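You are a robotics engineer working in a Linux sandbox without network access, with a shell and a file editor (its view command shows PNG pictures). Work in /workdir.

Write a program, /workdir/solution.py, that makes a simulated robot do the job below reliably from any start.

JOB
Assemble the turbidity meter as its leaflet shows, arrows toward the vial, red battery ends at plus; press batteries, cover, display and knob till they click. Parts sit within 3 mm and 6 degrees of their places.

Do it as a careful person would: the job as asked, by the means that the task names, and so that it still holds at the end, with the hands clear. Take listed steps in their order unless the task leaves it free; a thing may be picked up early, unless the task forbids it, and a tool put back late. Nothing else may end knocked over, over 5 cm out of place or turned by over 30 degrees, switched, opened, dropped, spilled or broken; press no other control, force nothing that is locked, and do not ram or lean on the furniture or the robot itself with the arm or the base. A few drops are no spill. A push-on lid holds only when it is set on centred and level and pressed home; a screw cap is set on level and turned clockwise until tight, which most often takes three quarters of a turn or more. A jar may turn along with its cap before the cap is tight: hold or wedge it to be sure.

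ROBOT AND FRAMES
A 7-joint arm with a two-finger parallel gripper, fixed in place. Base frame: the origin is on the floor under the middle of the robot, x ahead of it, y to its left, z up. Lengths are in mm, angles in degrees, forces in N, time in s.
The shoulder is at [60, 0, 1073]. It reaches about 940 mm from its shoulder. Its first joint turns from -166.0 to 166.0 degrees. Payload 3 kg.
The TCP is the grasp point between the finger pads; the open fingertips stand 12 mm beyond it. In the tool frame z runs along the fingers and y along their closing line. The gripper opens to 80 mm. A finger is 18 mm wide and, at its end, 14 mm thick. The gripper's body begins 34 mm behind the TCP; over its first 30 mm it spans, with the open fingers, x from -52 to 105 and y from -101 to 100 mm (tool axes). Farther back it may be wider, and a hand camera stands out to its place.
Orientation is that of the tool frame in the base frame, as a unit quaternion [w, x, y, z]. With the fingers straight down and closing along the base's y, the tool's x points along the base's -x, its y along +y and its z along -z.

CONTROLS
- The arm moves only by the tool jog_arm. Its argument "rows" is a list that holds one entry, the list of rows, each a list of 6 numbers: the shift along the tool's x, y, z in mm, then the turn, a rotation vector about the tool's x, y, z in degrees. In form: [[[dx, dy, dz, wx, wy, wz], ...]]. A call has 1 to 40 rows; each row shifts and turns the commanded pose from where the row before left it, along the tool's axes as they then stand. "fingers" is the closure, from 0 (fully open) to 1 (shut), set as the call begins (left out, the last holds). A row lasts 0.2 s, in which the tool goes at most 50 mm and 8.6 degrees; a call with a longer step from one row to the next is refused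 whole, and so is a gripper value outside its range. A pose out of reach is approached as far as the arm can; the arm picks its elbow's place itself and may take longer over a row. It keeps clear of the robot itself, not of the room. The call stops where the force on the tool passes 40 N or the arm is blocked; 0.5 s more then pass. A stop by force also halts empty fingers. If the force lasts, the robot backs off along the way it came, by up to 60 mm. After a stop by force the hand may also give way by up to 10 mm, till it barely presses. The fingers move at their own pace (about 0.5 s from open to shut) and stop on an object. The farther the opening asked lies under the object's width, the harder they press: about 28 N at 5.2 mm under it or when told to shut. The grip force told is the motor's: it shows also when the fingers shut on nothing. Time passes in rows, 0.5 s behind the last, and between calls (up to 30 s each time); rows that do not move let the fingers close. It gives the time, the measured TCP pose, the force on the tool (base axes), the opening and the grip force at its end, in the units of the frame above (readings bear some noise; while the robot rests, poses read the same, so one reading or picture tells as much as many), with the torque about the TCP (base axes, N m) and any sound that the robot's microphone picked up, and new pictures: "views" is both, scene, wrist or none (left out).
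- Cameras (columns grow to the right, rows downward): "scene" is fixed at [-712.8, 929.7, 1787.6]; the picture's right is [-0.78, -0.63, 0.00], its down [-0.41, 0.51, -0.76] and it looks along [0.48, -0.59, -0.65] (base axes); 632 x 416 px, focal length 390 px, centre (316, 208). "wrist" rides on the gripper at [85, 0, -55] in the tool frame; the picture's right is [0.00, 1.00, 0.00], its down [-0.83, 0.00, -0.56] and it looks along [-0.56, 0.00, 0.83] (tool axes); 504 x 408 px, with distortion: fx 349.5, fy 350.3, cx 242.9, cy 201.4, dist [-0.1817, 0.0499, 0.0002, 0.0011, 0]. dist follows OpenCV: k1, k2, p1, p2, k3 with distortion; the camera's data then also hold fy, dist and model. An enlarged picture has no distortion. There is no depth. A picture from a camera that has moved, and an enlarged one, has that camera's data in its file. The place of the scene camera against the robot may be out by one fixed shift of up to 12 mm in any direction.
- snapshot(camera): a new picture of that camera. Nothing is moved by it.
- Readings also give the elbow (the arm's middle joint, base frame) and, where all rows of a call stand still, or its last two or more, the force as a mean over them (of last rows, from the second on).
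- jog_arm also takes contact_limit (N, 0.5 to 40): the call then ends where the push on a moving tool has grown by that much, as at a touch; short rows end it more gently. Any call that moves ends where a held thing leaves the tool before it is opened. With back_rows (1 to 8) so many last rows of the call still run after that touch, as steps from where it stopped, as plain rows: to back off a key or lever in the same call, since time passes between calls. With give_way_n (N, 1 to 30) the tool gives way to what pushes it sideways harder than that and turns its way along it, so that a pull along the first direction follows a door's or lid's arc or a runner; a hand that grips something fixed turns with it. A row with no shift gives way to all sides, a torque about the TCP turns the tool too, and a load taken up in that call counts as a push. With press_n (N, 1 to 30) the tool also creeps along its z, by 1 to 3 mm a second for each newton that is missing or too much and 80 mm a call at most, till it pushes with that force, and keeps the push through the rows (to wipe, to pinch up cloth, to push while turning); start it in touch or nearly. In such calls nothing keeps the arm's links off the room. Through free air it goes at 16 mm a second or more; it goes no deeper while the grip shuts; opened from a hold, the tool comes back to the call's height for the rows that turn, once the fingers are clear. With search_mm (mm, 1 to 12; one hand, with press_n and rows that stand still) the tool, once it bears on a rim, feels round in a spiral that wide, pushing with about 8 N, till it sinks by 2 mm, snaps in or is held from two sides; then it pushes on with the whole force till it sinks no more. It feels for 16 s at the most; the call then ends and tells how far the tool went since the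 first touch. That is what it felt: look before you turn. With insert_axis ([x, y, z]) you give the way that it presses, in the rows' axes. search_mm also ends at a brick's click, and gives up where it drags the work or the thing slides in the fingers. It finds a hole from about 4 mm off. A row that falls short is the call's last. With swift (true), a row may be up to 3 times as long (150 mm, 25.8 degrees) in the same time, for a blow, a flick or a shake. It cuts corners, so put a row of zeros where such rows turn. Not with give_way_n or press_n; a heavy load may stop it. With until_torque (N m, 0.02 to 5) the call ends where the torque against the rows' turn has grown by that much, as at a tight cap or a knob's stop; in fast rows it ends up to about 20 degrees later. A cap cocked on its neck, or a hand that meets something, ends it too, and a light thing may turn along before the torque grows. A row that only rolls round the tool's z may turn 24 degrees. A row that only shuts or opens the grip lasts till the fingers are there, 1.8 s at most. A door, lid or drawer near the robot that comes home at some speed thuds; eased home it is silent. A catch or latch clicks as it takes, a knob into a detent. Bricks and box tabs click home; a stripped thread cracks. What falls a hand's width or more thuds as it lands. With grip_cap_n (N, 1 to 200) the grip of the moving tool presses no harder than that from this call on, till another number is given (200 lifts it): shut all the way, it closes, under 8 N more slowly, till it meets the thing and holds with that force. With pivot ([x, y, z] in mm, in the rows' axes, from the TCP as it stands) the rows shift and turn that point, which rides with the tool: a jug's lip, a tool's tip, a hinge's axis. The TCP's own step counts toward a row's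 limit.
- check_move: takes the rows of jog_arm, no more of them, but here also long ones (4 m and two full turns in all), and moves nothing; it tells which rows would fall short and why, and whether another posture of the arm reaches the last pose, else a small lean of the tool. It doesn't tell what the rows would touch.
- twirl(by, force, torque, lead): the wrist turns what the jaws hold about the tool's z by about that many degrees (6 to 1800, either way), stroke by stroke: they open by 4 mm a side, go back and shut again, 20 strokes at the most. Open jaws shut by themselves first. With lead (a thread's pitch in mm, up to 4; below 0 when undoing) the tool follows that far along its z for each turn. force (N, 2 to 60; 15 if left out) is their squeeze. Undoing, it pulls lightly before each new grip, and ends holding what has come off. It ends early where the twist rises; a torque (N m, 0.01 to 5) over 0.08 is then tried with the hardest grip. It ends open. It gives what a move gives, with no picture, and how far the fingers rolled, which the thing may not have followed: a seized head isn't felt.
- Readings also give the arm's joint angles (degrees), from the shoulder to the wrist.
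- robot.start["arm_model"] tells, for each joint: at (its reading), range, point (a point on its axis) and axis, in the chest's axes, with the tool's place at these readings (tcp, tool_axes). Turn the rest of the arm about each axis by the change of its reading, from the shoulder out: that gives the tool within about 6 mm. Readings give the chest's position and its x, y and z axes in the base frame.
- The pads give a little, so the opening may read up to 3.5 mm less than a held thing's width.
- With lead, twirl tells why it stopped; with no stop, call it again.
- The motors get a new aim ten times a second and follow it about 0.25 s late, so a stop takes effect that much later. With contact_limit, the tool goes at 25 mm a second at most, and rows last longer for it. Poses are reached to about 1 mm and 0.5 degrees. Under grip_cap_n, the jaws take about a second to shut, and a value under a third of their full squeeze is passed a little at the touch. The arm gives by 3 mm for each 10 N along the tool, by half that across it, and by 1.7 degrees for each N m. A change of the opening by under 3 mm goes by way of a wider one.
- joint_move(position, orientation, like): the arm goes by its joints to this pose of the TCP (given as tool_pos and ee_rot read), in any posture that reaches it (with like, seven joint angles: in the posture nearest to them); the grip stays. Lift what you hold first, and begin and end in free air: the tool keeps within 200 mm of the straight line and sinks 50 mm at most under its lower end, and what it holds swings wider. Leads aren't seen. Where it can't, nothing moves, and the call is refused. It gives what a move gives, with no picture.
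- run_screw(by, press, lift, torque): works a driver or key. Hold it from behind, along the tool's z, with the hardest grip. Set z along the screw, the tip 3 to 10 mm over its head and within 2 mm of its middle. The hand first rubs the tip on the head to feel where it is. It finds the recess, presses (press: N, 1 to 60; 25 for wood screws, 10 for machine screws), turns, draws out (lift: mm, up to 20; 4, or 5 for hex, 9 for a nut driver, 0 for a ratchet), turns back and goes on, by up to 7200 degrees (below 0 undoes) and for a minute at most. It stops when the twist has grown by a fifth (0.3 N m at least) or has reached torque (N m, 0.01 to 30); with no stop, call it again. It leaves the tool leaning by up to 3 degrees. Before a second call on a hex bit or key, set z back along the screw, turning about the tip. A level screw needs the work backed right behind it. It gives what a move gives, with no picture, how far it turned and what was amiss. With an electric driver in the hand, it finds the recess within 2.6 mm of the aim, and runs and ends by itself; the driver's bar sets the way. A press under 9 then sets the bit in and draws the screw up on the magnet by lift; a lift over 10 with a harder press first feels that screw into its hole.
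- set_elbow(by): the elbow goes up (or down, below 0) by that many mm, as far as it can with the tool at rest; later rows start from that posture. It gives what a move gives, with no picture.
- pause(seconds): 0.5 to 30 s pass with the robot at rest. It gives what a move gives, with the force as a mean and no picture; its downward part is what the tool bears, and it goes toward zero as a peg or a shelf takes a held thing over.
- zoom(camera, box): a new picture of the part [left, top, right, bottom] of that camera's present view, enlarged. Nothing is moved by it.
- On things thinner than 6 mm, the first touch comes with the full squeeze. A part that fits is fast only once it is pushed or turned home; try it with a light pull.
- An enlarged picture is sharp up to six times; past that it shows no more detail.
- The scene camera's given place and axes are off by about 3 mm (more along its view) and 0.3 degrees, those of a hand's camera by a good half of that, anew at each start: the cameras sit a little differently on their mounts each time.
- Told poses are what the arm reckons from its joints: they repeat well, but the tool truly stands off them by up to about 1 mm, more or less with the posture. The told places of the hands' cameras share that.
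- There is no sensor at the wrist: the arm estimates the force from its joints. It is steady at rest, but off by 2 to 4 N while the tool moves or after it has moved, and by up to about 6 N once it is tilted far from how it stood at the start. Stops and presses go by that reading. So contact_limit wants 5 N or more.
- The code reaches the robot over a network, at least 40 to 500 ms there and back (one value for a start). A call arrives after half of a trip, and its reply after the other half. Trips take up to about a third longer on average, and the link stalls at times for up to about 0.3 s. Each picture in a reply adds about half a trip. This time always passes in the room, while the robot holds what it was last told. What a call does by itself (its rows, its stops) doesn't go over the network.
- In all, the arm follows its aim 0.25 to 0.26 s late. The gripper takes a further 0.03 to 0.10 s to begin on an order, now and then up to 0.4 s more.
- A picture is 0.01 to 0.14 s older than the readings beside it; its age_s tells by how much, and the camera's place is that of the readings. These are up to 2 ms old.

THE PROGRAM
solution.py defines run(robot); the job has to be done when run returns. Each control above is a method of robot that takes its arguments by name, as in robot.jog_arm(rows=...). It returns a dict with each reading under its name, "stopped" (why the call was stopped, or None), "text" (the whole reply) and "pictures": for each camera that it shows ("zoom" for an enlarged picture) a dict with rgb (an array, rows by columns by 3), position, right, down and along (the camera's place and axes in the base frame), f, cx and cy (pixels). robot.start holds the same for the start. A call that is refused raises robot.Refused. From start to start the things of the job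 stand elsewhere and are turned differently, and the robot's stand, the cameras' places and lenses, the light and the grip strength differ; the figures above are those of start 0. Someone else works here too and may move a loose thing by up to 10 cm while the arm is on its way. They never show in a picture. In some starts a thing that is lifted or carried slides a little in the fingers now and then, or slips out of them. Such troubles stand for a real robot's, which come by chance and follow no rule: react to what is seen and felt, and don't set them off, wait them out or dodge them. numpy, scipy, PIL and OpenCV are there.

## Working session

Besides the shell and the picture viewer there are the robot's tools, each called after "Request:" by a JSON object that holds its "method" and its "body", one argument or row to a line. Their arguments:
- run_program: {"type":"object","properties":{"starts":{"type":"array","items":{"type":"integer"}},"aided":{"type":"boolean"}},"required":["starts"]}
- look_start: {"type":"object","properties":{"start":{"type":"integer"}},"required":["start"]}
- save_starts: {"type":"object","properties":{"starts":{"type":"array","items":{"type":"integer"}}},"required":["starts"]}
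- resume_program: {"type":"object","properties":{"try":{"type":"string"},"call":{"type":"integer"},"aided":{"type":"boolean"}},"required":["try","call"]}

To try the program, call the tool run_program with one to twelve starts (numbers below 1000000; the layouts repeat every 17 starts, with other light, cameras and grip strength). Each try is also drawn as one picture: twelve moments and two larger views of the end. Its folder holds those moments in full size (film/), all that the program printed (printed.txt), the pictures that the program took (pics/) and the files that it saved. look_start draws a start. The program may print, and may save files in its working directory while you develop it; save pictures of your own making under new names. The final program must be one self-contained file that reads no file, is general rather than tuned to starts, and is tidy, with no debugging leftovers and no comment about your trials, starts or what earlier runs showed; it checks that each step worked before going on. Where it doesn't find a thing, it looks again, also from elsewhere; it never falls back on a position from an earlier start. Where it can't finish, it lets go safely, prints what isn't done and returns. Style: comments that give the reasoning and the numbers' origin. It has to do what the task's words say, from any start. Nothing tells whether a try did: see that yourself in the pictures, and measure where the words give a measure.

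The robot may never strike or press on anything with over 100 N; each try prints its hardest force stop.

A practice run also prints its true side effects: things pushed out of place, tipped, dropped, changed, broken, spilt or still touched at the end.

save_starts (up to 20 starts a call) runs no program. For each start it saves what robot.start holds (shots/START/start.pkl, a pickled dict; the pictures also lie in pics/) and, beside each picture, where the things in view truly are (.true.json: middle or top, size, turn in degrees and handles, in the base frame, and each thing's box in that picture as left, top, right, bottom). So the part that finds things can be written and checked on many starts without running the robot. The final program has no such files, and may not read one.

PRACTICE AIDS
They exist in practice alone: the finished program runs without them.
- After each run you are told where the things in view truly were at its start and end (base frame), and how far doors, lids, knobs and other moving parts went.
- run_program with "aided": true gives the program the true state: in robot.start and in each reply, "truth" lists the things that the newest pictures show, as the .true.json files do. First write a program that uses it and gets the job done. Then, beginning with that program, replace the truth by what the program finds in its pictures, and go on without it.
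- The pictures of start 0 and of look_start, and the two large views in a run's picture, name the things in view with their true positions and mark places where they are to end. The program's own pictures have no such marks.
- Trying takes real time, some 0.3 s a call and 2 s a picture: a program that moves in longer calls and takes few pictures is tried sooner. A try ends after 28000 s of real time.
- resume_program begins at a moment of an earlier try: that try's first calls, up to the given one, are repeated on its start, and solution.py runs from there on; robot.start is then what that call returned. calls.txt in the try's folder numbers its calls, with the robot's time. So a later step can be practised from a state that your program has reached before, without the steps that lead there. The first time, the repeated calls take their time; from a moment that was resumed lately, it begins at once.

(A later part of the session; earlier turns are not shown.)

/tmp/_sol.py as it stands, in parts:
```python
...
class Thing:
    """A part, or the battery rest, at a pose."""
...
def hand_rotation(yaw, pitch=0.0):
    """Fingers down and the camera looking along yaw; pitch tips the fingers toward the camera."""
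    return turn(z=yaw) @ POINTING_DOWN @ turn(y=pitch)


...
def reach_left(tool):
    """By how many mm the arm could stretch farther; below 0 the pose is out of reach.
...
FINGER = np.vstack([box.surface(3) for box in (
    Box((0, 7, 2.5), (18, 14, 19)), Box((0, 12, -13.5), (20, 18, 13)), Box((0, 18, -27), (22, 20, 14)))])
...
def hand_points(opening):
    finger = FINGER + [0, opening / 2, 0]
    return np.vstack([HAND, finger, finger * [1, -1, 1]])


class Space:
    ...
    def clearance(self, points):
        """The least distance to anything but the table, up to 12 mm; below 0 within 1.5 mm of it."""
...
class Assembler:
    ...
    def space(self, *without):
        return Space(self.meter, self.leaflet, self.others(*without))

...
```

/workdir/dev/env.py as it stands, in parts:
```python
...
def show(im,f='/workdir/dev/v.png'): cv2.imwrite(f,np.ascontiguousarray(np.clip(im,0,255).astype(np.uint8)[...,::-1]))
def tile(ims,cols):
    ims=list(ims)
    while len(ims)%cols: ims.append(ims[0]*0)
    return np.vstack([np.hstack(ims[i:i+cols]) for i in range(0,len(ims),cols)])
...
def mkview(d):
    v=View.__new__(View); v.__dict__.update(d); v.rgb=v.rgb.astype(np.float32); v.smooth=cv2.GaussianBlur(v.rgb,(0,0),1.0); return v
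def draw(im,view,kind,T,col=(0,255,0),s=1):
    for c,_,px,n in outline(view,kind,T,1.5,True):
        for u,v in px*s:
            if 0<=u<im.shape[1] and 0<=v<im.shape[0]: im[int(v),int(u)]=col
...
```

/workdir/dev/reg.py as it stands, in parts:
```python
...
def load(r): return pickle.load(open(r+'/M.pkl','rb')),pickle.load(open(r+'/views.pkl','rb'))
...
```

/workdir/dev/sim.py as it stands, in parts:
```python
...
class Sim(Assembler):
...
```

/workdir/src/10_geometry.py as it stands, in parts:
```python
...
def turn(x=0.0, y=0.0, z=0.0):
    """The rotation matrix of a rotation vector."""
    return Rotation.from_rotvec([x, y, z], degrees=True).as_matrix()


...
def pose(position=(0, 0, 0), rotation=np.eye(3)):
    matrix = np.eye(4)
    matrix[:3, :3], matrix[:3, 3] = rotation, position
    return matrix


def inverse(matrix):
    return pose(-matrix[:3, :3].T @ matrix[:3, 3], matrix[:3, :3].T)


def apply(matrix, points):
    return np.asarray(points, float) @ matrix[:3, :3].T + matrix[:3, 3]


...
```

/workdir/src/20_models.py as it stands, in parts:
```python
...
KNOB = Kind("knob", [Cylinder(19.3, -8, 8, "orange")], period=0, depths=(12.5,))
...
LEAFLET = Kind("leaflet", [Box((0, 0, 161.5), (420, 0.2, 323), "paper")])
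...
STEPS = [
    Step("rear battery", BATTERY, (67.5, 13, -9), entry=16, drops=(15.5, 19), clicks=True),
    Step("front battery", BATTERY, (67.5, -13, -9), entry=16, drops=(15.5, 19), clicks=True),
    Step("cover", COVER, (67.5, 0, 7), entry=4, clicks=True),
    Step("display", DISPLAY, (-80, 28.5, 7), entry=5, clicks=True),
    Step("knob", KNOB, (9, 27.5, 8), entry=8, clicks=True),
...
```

```bash
cd /workdir/dev && cat > t.py <<'E'
from sim import *
for i in (7,3,16):
    s=Sim(i); th=[t for t in s.loose if t.kind is KNOB][0]
    s.fitted={st:Thing(st.kind,s.meter@st.place) for st in STEPS[:4]}
    sp=s.space(*s.loose); pts=hand_points(25.3); R=[]
    print(i,apply(inverse(s.meter),th.where[:3,3]),apply(inverse(s.meter),s.leaflet[:3,3]))
    for yaw,pitch,roll,off in itertools.product(range(0,360,10),range(-36,61,6),(0,10,-10,20,-20),(0,5,-5)):
        rot=turn(z=yaw+s.ahead)@turn(x=roll)@hand_rotation(0,pitch)
        low=(np.vstack([FINGER+[0,12.6,0],(FINGER+[0,12.6,0])*[1,-1,1]])@rot.T)[:,2].min()
        T=pose([*(th.where[:3,3]+turn(z=yaw+s.ahead)@[off,0,0])[:2],s.floor+2.5-low],rot)
        r=reach_left(T)
        if r>-5: R.append((min(sp.clearance(apply(T,pts)),r-5),r,yaw,pitch,roll,off))
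    for k in (0,10,20): print(k,[np.round(x).tolist() for x in sorted([x for x in R if abs(x[4])==k])[::-1][:4]])
E
python t.py
```

```text
7 [216.38 146.91 -18.16] [-41.    74.09 -23.  ]
0 [[-1.0, 46.0, 140.0, 60.0, 0.0, 5.0], [-1.0, 46.0, 150.0, 60.0, 0.0, 5.0], [-1.0, 43.0, 350.0, -36.0, 0.0, -5.0], [-1.0, 42.0, 340.0, -36.0, 0.0, -5.0]]
10 [[-1.0, 12.0, 50.0, -24.0, -10.0, -5.0], [-1.0, 49.0, 140.0, 54.0, -10.0, 5.0], [-1.0, 48.0, 140.0, 60.0, -10.0, 5.0], [-1.0, 46.0, 150.0, 60.0, 10.0, 5.0]]
20 [[9.0, 14.0, 70.0, -24.0, -20.0, -5.0], [6.0, 14.0, 70.0, -24.0, -20.0, 0.0], [5.0, 24.0, 60.0, -24.0, -20.0, -5.0], [3.0, 16.0, 70.0, -18.0, -20.0, -5.0]]
3 [-115.81   10.09  -17.96] [ 15.82  77.49 -23.  ]
0 [[-1.0, 142.0, 40.0, -36.0, 0.0, -5.0], [-1.0, 138.0, 40.0, -36.0, 0.0, 0.0], [-1.0, 137.0, 30.0, -30.0, 0.0, -5.0], [-1.0, 137.0, 30.0, -36.0, 0.0, -5.0]]
10 [[4.0, 97.0, 90.0, 0.0, -10.0, 5.0], [4.0, 17.0, 270.0, 0.0, 10.0, -5.0], [4.0, 94.0, 90.0, 6.0, -10.0, 5.0], [4.0, 17.0, 270.0, -6.0, 10.0, -5.0]]
20 [[4.0, 119.0, 90.0, 6.0, -20.0, 5.0], [4.0, 17.0, 270.0, -6.0, 20.0, -5.0], [3.0, 123.0, 90.0, 0.0, -20.0, 5.0], [3.0, 17.0, 270.0, 0.0, 20.0, -5.0]]
16 [129.91  32.23 -17.91] [  0.02  79.75 -23.  ]
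0 [[-1.0, 160.0, 40.0, -30.0, 0.0, 5.0], [-1.0, 160.0, 40.0, -36.0, 0.0, 5.0], [-1.0, 160.0, 40.0, -30.0, 0.0, 0.0], [-1.0, 160.0, 40.0, -36.0, 0.0, 0.0]]
10 [[4.0, 79.0, 120.0, 24.0, -10.0, -5.0], [4.0, 139.0, 60.0, -18.0, -10.0, -5.0], [3.0, 139.0, 60.0, -24.0, -10.0, -5.0], [3.0, 75.0, 310.0, -12.0, 10.0, 5.0]]
20 [[12.0, 89.0, 110.0, 18.0, -20.0, -5.0], [12.0, 89.0, 110.0, 12.0, -20.0, -5.0], [12.0, 99.0, 100.0, 6.0, -20.0, -5.0], [11.0, 89.0, 110.0, 6.0, -20.0, -5.0]]
```

```bash
cd /workdir/dev && cat > t.py <<'E'
from reg import *
(M,white,L),V=load('/workdir/runs/014_start7'); o=[]
for i in (11,12,13,37):
    v=mkview(V[i][1]); im=v.rgb.copy(); draw(im,v,LEAFLET,L,(255,0,255)); o.append(im[::-1,::-1])
show(cv2.resize(tile(o,4),None,fx=.75,fy=.75,interpolation=cv2.INTER_AREA))
print([t for t in V[12][1]['truth'] if t['name']=='leaflet'])
E
python t.py
```

```text
[]
```

View /workdir/dev/v.png

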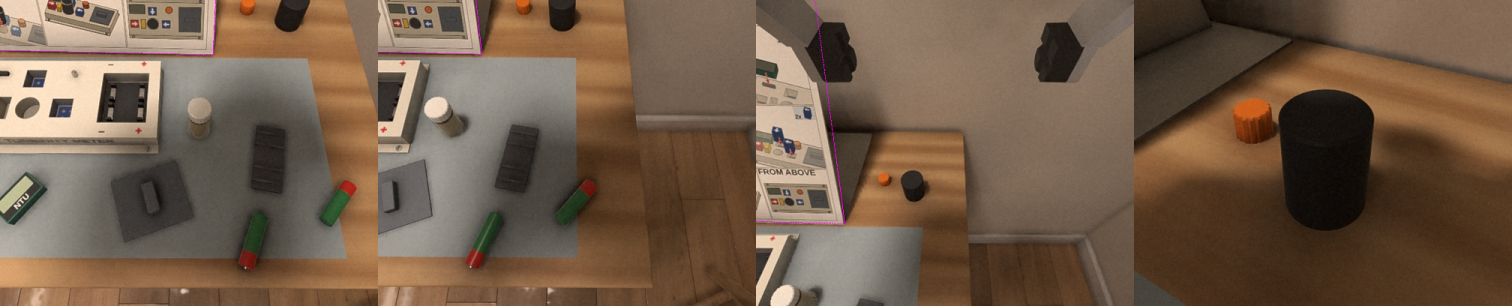

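```bash
cd /workdir; ls; ls src dev; wc -l src/*.py dev/*.py; cat src/00*.py src/10_geometry.py src/20_models.py
```

```text
__pycache__
dev
pics
runs
shots
solution.py
src
start0
dev:
cal.py
cal10.pkl
cal9.pkl
col.pkl
e11.pkl
ed.py
env.py
exp0.py
exp1.py
geo.py
lay.pkl
lg.py
lib0.py
m1.png
m2.png
meters.pkl
mk.sh
mont.py
ov.py
reg.py
sim.py
sl.py
st.py
surv.pkl
sv.py
t.py
tail.py
v.png
v1.png

src:
10_geometry.py
20_models.py
30_view.py
40_meter.py
50_parts.py
60_arm.py
70_plan.py
80_job.py
   152 src/10_geometry.py
    96 src/20_models.py
   135 src/30_view.py
   117 src/40_meter.py
   420 src/50_parts.py
   158 src/60_arm.py
   156 src/70_plan.py
   506 src/80_job.py
    51 dev/cal.py
     2 dev/ed.py
    36 dev/env.py
    49 dev/exp0.py
    64 dev/exp1.py
    26 dev/geo.py
    16 dev/lg.py
    39 dev/lib0.py
    13 dev/mont.py
    13 dev/ov.py
    38 dev/reg.py
    43 dev/sim.py
    13 dev/sl.py
    15 dev/st.py
    10 dev/sv.py
     6 dev/t.py
    77 dev/tail.py
  2251 total
"""Assemble the turbidity meter in the order of its leaflet.

The hand camera finds the meter, calibrates itself on the meter's sockets and maps the loose
parts. Each part is then measured close up, gripped where a collision model of the hand allows,
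measured again in the fingers, lined up with its place, put in, pressed where it has to click,
and checked in a picture.

Lengths are in mm, angles in degrees, forces in N. Poses are 4 x 4 matrices in the robot's base
frame unless a name says otherwise. The meter's frame has its origin in the middle of the
housing's top, x toward the battery bay, y toward the leaflet and z up. A part's frame has its
origin in the middle of the part and the meter's axes when the part is in place (the 90-degree
and the straight-through sensor are turned). All sizes were measured in enlarged pictures.
"""
import itertools
import math

import cv2
import numpy as np
from scipy.ndimage import map_coordinates
from scipy.optimize import least_squares
from scipy.spatial.transform import Rotation

# ---------------------------------------------------------------------------------------------
# Geometry
# ---------------------------------------------------------------------------------------------

UP = np.array([0.0, 0.0, 1.0])


def turn(x=0.0, y=0.0, z=0.0):
    """The rotation matrix of a rotation vector."""
    return Rotation.from_rotvec([x, y, z], degrees=True).as_matrix()


def turn_vector(rotation):
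    return Rotation.from_matrix(rotation).as_rotvec(degrees=True)


def pose(position=(0, 0, 0), rotation=np.eye(3)):
    matrix = np.eye(4)
    matrix[:3, :3], matrix[:3, 3] = rotation, position
    return matrix


def inverse(matrix):
    return pose(-matrix[:3, :3].T @ matrix[:3, 3], matrix[:3, :3].T)


def apply(matrix, points):
    return np.asarray(points, float) @ matrix[:3, :3].T + matrix[:3, 3]


def shifted(matrix, by):
    return pose(matrix[:3, 3] + by, matrix[:3, :3])


def raised(matrix, by):
    return shifted(matrix, UP * by)


def heading(vector):
    return math.degrees(math.atan2(vector[1], vector[0]))


def wrap(angle):
    return (angle + 180.0) % 360.0 - 180.0


def angle_between(a, b):
    cosine = np.dot(a, b) / (np.linalg.norm(a) * np.linalg.norm(b))
    return math.degrees(math.acos(np.clip(cosine, -1, 1)))


def rectangle(x, y, width, depth):
    """Corners, counterclockwise."""
    return np.array([[-1, -1], [1, -1], [1, 1], [-1, 1]]) * [width / 2, depth / 2] + [x, y]


def circle(x, y, diameter, count=48):
    angles = np.linspace(0, 2 * np.pi, count, endpoint=False)
    return np.c_[np.cos(angles), np.sin(angles)] * diameter / 2 + [x, y]


def at_height(outline, z):
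    return np.c_[outline, np.full(len(outline), float(z))]


def along_outline(corners, spacing, lengths=None):
    """Evenly spaced points on a closed polygon, and the number of the side each lies on."""
    sides = np.roll(corners, -1, axis=0) - corners
    lengths = np.linalg.norm(sides, axis=1) if lengths is None else lengths
    ends = np.cumsum(lengths)
    count = max(4, int(ends[-1] / spacing))
    places = (np.arange(count) + 0.5) * ends[-1] / count
    side = np.searchsorted(ends, places)
    share = 1 - (ends[side] - places) / lengths[side]
    return corners[side] + share[:, None] * sides[side], side


class Box:
    """A solid box. Its edges may be rounded, which draws its outline in a little."""

    def __init__(self, centre, size, colour=None, rounding=0.0):
        self.centre, self.half = np.array(centre, float), np.array(size) / 2
        self.colour, self.rounding = colour, rounding
        signs = np.array(list(itertools.product((-1, 1), repeat=3)))
        ball = np.array([d for d in itertools.product((0, 1, 2), repeat=3) if any(d)], float)
        ball = np.unique(np.round(ball / np.linalg.norm(ball, axis=1)[:, None], 6), axis=0)
        corner = self.half - rounding + rounding * ball if rounding else self.half[None]
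        self.vertices = (signs[:, None] * corner[None]).reshape(-1, 3) + self.centre

    def distance(self, points):
        """Signed distance from the surface."""
        over = np.abs(points - self.centre) - self.half
        return np.linalg.norm(np.maximum(over, 0), axis=-1) + np.minimum(over.max(axis=-1), 0)

    def surface(self, spacing):
        lines = [np.linspace(-h, h, math.ceil(2 * h / spacing) + 1) for h in self.half]
        grid = np.stack(np.meshgrid(*lines), axis=-1).reshape(-1, 3)
        return grid[(np.abs(grid) > self.half - 1e-6).any(axis=1)] + self.centre

    def above(self, z):
        cut = UP * max(z - self.centre[2] + self.half[2], 0)
        return Box(self.centre + cut / 2, 2 * self.half - cut, self.colour, self.rounding)


class Cylinder:
    """A solid cylinder that reaches from low to high along one of the axes."""

    def __init__(self, diameter, low, high, colour=None, axis=2):
        self.radius, self.low, self.high, self.colour = diameter / 2, low, high, colour
        self.axis = axis
        self.vertices = self.rings((low, high), 48)

    def rings(self, levels, count):
        points = np.vstack([at_height(circle(0, 0, 2 * self.radius, count), z) for z in levels])
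        return np.roll(points, self.axis + 1, axis=1)

    def distance(self, points):
        local = np.roll(points, -self.axis - 1, axis=-1)
        radial = np.hypot(local[..., 0], local[..., 1]) - self.radius
        axial = np.maximum(self.low - local[..., 2], local[..., 2] - self.high)
        return (np.hypot(np.maximum(radial, 0), np.maximum(axial, 0))
                + np.minimum(np.maximum(radial, axial), 0))

    def surface(self, spacing):
        levels = np.linspace(self.low, self.high, math.ceil((self.high - self.low) / spacing) + 1)
        return self.rings(levels, math.ceil(2 * np.pi * self.radius / spacing))

    def above(self, z):
        return Cylinder(2 * self.radius, max(self.low, z), self.high, self.colour)


# ---------------------------------------------------------------------------------------------
# The meter and its parts
# ---------------------------------------------------------------------------------------------

HOUSING = (213.9, 96.8)
HOUSING_HEIGHT = 26.0
TABLE_HEIGHT = 740.0            # only the first guess; the height is fitted with the meter's pose
SOCKET_DEPTH = 18.0
# The openings in the housing's top. The sockets are 0.6 mm wider on each side than their parts.
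OPENINGS = {
    "bay": rectangle(67.5, 0.0, 53.2, 62.6),
    "lens": rectangle(-64.6, -14.0, 13.2, 27.3),
    "lamp": rectangle(-89.85, -14.0, 23.25, 23.25),
    "side sensor": rectangle(-37.4, 23.3, 23.25, 23.25),
    "through sensor": rectangle(-0.1, -14.0, 23.25, 23.25),
    "vial": circle(-37.4, -14.0, 26.5),
}
HEADER = Box((-80.0, 28.5, 2.5), (24.0, 4.6, 5.0))      # takes the display
SHAFT = Box((9.0, 27.5, 4.0), (6.0, 6.0, 8.0))          # takes the knob
ARROW = np.array([[-8, -2.35], [0.2, -2.35], [0.2, -7.1], [9, 0], [0.2, 7.1], [0.2, 2.35],
                  [-8, 2.35]])


class Kind:
    """One kind of part: its convex solids and the marks printed on its top."""

    def __init__(self, name, solids, marks=(), period=360, depths=(14, 10)):
        self.name, self.solids, self.marks = name, solids, marks
        self.depths = depths        # how far below its top the fingertips may reach, best first
        self.period = period        # the turn about its z that leaves it the same; 0 if round
        self.vertices = np.vstack([solid.vertices for solid in solids])
        self.size = np.ptp(self.vertices, axis=0)

    def seen_from(self, eye):
        """The solids that show in a picture, the nearest first."""
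        return sorted((s for s in self.solids if s.colour), key=lambda solid: solid.distance(eye))

    def above(self, z):
        """What shows of the part when it is sunk in a socket up to z."""
        return Kind(self.name, [solid.above(z) for solid in self.solids], self.marks, self.period)


def arrow_block(name, colour):
    return Kind(name, [Box((0, 0, 0), (22, 22, 36), colour, 1.0)],
                [(at_height(ARROW, 18), "white")])


BATTERY = Kind("battery", [Cylinder(14.2, -25, 11.7, "green", axis=0),
                           Cylinder(14.2, 11.7, 25, "red", axis=0)], depths=(12,))
COVER = Kind("cover", [Box((0, 0, -5.6), (62, 72, 2.8), "grey", 0.6),
                       Box((0, 0, 1.4), (30, 12, 11.2), "grey", 1.0)], period=180, depths=(8.5,))
DISPLAY = Kind("display", [Box((0, 0, 0), (44, 26, 14), "teal", 0.7)],
               [(at_height(rectangle(0, 0, 42.6, 24.6), 7), "black"),
                (at_height(rectangle(0, 3.15, 37.4, 12.9), 7), "screen")], depths=(11,))
KNOB = Kind("knob", [Cylinder(19.3, -8, 8, "orange")], period=0, depths=(12.5,))
LENS = Kind("lens block", [Box((0, 0, 0), (12, 26, 36), "yellow", 1.0)], period=180)
LAMP = arrow_block("lamp block", "red")
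SENSOR = arrow_block("sensor block", "blue")
# The vial's glass hardly shows; the sample in it and the cap do.
VIAL = Kind("vial", [Cylinder(24.4, -29, 17), Cylinder(21.8, -27, 11.2, "sample"),
                     Cylinder(23.0, 16.5, 28.8, "white")], period=0, depths=(19,))
HOOD = Kind("hood", [Cylinder(35, -22, 22, "black")], period=0, depths=(19,))
REST = Kind("battery rest", [Box((0, 0, -1), (32, 72, 4), "grey")], period=180)

# The leaflet's sheet, in a frame in the middle of its lower edge with z up along the sheet.
LEAFLET = Kind("leaflet", [Box((0, 0, 161.5), (420, 0.2, 323), "paper")])
LEAFLET_LEAN = 35.0


class Step:
    """One part's place in the meter, and the way into it."""

    def __init__(self, name, kind, place, yaw=0, entry=SOCKET_DEPTH, drops=(0,), clicks=False):
        self.name, self.kind, self.place = name, kind, pose(place, turn(z=yaw))
        self.entry = entry          # the height above its place at which the part first meets the meter
        self.drops = drops          # the heights above its place at which it may be let go
        self.clicks = clicks
        self.shown = kind if clicks else kind.above(-place[2])


# The leaflet's order. The bay is too narrow for the fingers, so a battery is let go with the
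# fingertips just above the housing. A block that is 11 mm deep in its socket slides home by itself.
STEPS = [
    Step("rear battery", BATTERY, (67.5, 13, -9), entry=16, drops=(15.5, 19), clicks=True),
    Step("front battery", BATTERY, (67.5, -13, -9), entry=16, drops=(15.5, 19), clicks=True),
    Step("cover", COVER, (67.5, 0, 7), entry=4, clicks=True),
    Step("display", DISPLAY, (-80, 28.5, 7), entry=5, clicks=True),
    Step("knob", KNOB, (9, 27.5, 8), entry=8, clicks=True),
    Step("lens", LENS, (-64.6, -14, 0), drops=(0, 8)),
    Step("lamp", LAMP, (-89.85, -14, 0), drops=(0, 8)),
    Step("side sensor", SENSOR, (-37.4, 23.3, 0), -90, drops=(0, 8)),
    Step("through sensor", SENSOR, (-0.1, -14, 0), 180, drops=(0, 8)),
    Step("vial", VIAL, (-37.4, -14, 8), entry=21, drops=(3.5,)),
    Step("hood", HOOD, (-37.4, -14, 22), entry=40),
]cat: 'src/00*.py': No such file or directory
```

```bash
cd /workdir; cat src/30_view.py src/40_meter.py
```

```text
# ---------------------------------------------------------------------------------------------
# Pictures
# ---------------------------------------------------------------------------------------------

CAMERA_PLACE = np.array([85.0, 0.0, -55.0])     # in the tool frame, from the robot's description


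def told_pose(picture):
    axes = np.column_stack([picture[name] for name in ("right", "down", "along")])
    return pose(picture["position"], Rotation.from_matrix(axes).as_matrix())


class Mount:
    """How the hand camera truly stands, given the place that a picture tells.

    The told place has two errors. One stays the same in the base frame; as the camera rides on
    the hand, it shows when told places are compared with tool poses at several turns of the hand.
    The other is the camera's offset on its mount, which only pictures can show.
    """

    def __init__(self, tools, tolds):
        drawn = pose(CAMERA_PLACE, tools[0][:3, :3].T @ tolds[0][:3, :3])
        terms = np.vstack([np.c_[tool[:3, :3], np.eye(3)] for tool in tools])
        gaps = np.vstack([np.c_[told[:3, 3] - (tool @ drawn)[:3, 3],
                                turn_vector(told[:3, :3] @ (tool @ drawn)[:3, :3].T)]
                          for tool, told in zip(tools, tolds)])
        # What the poses leave open stays as the robot's description has it.
        terms, gaps = np.vstack([terms, 0.5 * np.eye(6)[:3]]), np.vstack([gaps, np.zeros((3, 2))])
        errors = np.linalg.lstsq(terms, gaps, rcond=None)[0]
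        self.on_tool = pose(CAMERA_PLACE + errors[:3, 0], turn(*errors[:3, 1]) @ drawn[:3, :3])
        self.shift, self.tilt = errors[3:].T
        self.offset = np.eye(4)

    def tool(self, told):
        steady = pose(told[:3, 3] - self.shift, turn(*-self.tilt) @ told[:3, :3])
        return steady @ inverse(self.on_tool)

    def camera(self, tool):
        return tool @ self.on_tool @ self.offset


class View:
    """A picture of the hand camera with its projection."""

    def __init__(self, picture, mount, opening):
        self.rgb = np.asarray(picture["rgb"], np.float32)
        self.height, self.width = self.rgb.shape[:2]
        self.smooth = cv2.GaussianBlur(self.rgb, (0, 0), 1.0)
        self.focal = np.array([picture["f"], picture.get("fy", picture["f"])], float)
        self.centre = np.array([picture["cx"], picture["cy"]], float)
        self.distortion = np.array(picture.get("dist", np.zeros(5)), float)
        self.told, self.opening = told_pose(picture), opening
        self.place(mount)

    def place(self, mount):
        self.tool = mount.tool(self.told)
        self.camera = mount.camera(self.tool)

    def project(self, points, camera=None):
        """Pixel coordinates, in which pixel i covers i to i + 1."""
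        local = apply(inverse(self.camera if camera is None else camera), points)
        # The lens polynomial folds back far outside the picture, so the slope is limited.
        x, y = np.moveaxis(np.clip(local[..., :2] / np.maximum(local[..., 2:], 1), -1.5, 1.5), -1, 0)
        k1, k2, p1, p2, k3 = self.distortion
        r2 = x * x + y * y
        radial = 1 + r2 * (k1 + r2 * (k2 + r2 * k3))
        bent = np.stack([x * radial + 2 * p1 * x * y + p2 * (r2 + 2 * x * x),
                         y * radial + p1 * (r2 + 2 * y * y) + 2 * p2 * x * y], axis=-1)
        return bent * self.focal + self.centre

    def on_plane(self, pixels, z):
        """Where the rays of these pixels meet the level plane at height z."""
        flat = ((np.asarray(pixels, float) - self.centre) / self.focal).reshape(-1, 1, 2)
        flat = cv2.undistortPoints(flat, np.eye(3), self.distortion).reshape(-1, 2)
        rays = np.c_[flat, np.ones(len(flat))] @ self.camera[:3, :3].T
        eye = self.camera[:3, 3]
        return eye + rays * ((z - eye[2]) / np.minimum(rays[:, 2:], -1e-3))

    def scale(self, point):
        """Pixels per mm at a point."""
        return self.focal[0] / max(apply(inverse(self.camera), point)[2], 1)

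    def holds(self, pixels, margin=0.0):
        return ((pixels >= margin) & (pixels <= [self.width - margin, self.height - margin])).all(-1)

    def sample(self, image, pixels, order=1):
        where = [pixels[..., 1] - 0.5, pixels[..., 0] - 0.5]
        if image.ndim == 2:
            return map_coordinates(image, where, order=order, mode="nearest")
        return np.stack([self.sample(image[..., i], pixels, order) for i in range(3)], axis=-1)

    def paint(self, image, points, value, convex=True):
        """Fill the outline of some points in an image of this view's size."""
        pixels = np.round((self.project(points) - 0.5) * 16).astype(np.int32)
        cv2.fillPoly(image, [cv2.convexHull(pixels) if convex else pixels], value, shift=4)

    def mask(self, point_sets, grow=0):
        image = np.zeros((self.height, self.width), np.uint8)
        for points in point_sets:
            self.paint(image, points, 1)
        grow = int(round(grow))
        return cv2.dilate(image, np.ones((2 * grow + 1,) * 2, np.uint8)) if grow else image

    def finger_mask(self, grow=3):
        return self.mask([apply(self.tool, piece) for piece in finger_pieces(self.opening)], grow)


def finger_pieces(opening):
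    """Convex pieces that cover both fingers, in the tool frame.

    The tip is 18 mm wide, 14 mm thick and 19 mm long; above it the finger slants outward till
    its back stands 27 mm off the pad's face where it meets the body.
    """
    levels = ((12, 9, 0, 14.5), (-8, 9, 0, 15)), ((-8, 9.5, 6, 16), (-36, 11, 14, 28))
    return [np.array([[sx * half, side * (opening / 2 + y), z] for z, half, *ys in piece
                      for y in ys for sx in (-1, 1)]) for piece in levels for side in (-1, 1)]


def picture_normals(view, points, tangents):
    """Pixels of outline points, and unit normals to the right of the outline's direction."""
    pixels = view.project(points)
    way = view.project(points + 0.05 * tangents / np.linalg.norm(tangents, axis=1)[:, None]) - pixels
    return pixels, np.c_[way[:, 1], -way[:, 0]] / (np.linalg.norm(way, axis=1)[:, None] + 1e-9)


def peak_offsets(strength, steps):
    """Where each row of strength peaks (between samples), its height, and whether it is inside."""
    rows, best = np.arange(len(strength)), strength.argmax(axis=1)
    inside = (best > 0) & (best < len(steps) - 1)
    best = np.clip(best, 1, len(steps) - 2)
    left, top, right = (strength[rows, best + i] for i in (-1, 0, 1))
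    between = 0.5 * (left - right) / np.minimum(left - 2 * top + right, -1e-9)
    return steps[best] + np.clip(between, -1, 1) * (steps[1] - steps[0]), top, inside


# ---------------------------------------------------------------------------------------------
# Finding the meter
# ---------------------------------------------------------------------------------------------

SHOULDER = np.array([60.0, 0.0, 1073.0])


def spot_meter(view):
    """Match the pattern of dark openings in the light top against the picture, seen from above.

    Gives the correlation and the pose, good to about 3 mm and 2 degrees.
    """
    cell, z = 2.5, TABLE_HEIGHT + HOUSING_HEIGHT
    size = np.array(HOUSING) - 4
    pattern = np.ones((int(size[1] / cell), int(size[0] / cell)), np.float32)
    half = (np.array(pattern.shape[::-1]) - 1) / 2
    for outline in (*OPENINGS.values(), rectangle(*HEADER.centre[:2], *2 * HEADER.half[:2])):
        cv2.fillPoly(pattern, [np.round((outline / cell + half) * 16).astype(np.int32)], 0, shift=4)
    pattern = cv2.GaussianBlur(pattern, (0, 0), 1.0)
    grey = np.sqrt(view.smooth.mean(axis=2))
    middle = view.on_plane([view.centre], z)[0]
    steps = np.arange(-200, 200) * cell
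    grid = np.stack([*np.meshgrid(steps, steps), np.zeros((400, 400))], axis=-1)
    pixels = (view.project(grid + middle) - 0.5).astype(np.float32)
    above = cv2.remap(grey, pixels[..., 0], pixels[..., 1], cv2.INTER_LINEAR)
    # A little fixed noise keeps the correlation defined where the picture ends.
    above += np.random.default_rng(0).normal(0, 0.1, above.shape).astype(np.float32)
    best = (-1.0, None)
    for yaw in range(0, 360, 3):
        spin = cv2.getRotationMatrix2D((200, 200), yaw, 1)
        match = cv2.matchTemplate(cv2.warpAffine(above, spin, (400, 400), borderMode=cv2.BORDER_REFLECT),
                                  pattern, cv2.TM_CCOEFF_NORMED)
        _, score, _, corner = cv2.minMaxLoc(match)
        if score > best[0]:
            offset = (np.array(corner) + half - 200) * cell
            best = (score, pose(middle + turn(z=yaw) @ [*offset, 0], turn(z=yaw)))
    return best


def meter_edges(names):
    """Points on the rims of these openings and of the housing, and directions that have the
    light top on their right when seen from above."""
    points, tangents = [], []
    outlines = [(OPENINGS[name], 2.0) for name in names] + [(rectangle(0, 0, *HOUSING)[::-1], 5.0)]
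    for outline, spacing in outlines:
        on, side = along_outline(outline, spacing)
        away = np.linalg.norm(on[:, None] - outline[None], axis=2).min(axis=1)
        keep = (away > 1.5) | (len(outline) > 4)        # corners are blurred
        points.append(at_height(on, 0)[keep])
        tangents.append(at_height((np.roll(outline, -1, axis=0) - outline)[side], 0)[keep])
    return np.vstack(points), np.vstack(tangents)


def find_rims(view, points, tangents, reach, hidden):
    """Seek the step from dark to light within reach (mm) of each point.

    Gives the numbers of the points for which there is one, its pixel and its normal.
    """
    pixels, normals = picture_normals(view, points, tangents)
    normals = -normals                          # rows grow downward, which mirrors the picture
    span = max(reach * view.scale(points.mean(axis=0)), 2.5)
    steps = np.arange(-span, span + 0.01, 0.5)
    line = pixels[:, None] + steps[None, :, None] * normals[:, None]
    grey = view.sample(view.smooth.mean(axis=2), line, order=3)
    offset, slope, inside = peak_offsets(np.gradient(grey, steps, axis=1), steps)
    # A true rim is a step of at least 2 % of the brightness for each pixel; shadows are softer.
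    good = (inside & (slope > 0.02 * grey.max(axis=1)) & view.holds(line, 2).all(axis=1)
            & ~view.sample(hidden, line, order=0).any(axis=1))
    return np.flatnonzero(good), (pixels + offset[:, None] * normals)[good], normals[good]


def fit_meter(views, start, spreads, reaches, names=tuple(OPENINGS), covers=()):
    """Fit the meter's pose, and the camera's offset on its mount, to the rims in the views.

    spreads holds how far each may be off: the meter's x, y, z and yaw, the camera's place and
    its turn. covers are the vertices of things that may hide rims. Gives the pose, the further
    offset of the camera, the median miss in mm and the number of rim points that were used.
    """
    points, tangents = meter_edges(names)
    fixed = [apply(start, solid.vertices) for solid in (HEADER, SHAFT)]
    hidden = [view.finger_mask(6) | view.mask([*fixed, *covers], 1.5 * view.scale(start[:3, 3]))
              for view in views]
    spreads = np.array([*spreads[:4], *[spreads[4]] * 3, *[spreads[5]] * 3])

    def unpack(x):
        x = x * spreads
        return pose(start[:3, 3] + x[:3], turn(z=x[3]) @ start[:3, :3]), pose(x[4:7], turn(*x[7:]))

    def misses(x, found):
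        meter, mount = unpack(x)
        return np.concatenate([
            ((view.project(apply(meter, points[used]), camera @ mount) - pixels) * normals).sum(1)
            / view.scale(start[:3, 3]) for view, camera, (used, pixels, normals)
            in zip(views, cameras, found)])

    cameras, x = [view.camera for view in views], np.zeros(10)
    for reach in reaches:
        meter, mount = unpack(x)
        found = []
        for view, camera, mask in zip(views, cameras, hidden):
            view.camera = camera @ mount
            found.append(find_rims(view, apply(meter, points), tangents @ meter[:3, :3].T, reach, mask))
            view.camera = camera
        if sum(len(used) for used, _, _ in found) < 12:
            return start, np.eye(4), np.inf, 0
        # Neighbouring points share their errors, so each counts as good to 0.5 mm only.
        soft = max(reach / 8, 0.1)
        x = least_squares(lambda x: np.r_[softened(misses(x, found), soft) / 0.5, x], x).x
    left = np.abs(misses(x, found))
    return *unpack(x), float(np.median(left)), len(left)


def softened(misses, scale):
    """Residuals whose squares grow only as a logarithm beyond scale, so that strays count little."""
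    return np.sign(misses) * scale * np.sqrt(np.log1p((misses / scale) ** 2))
```

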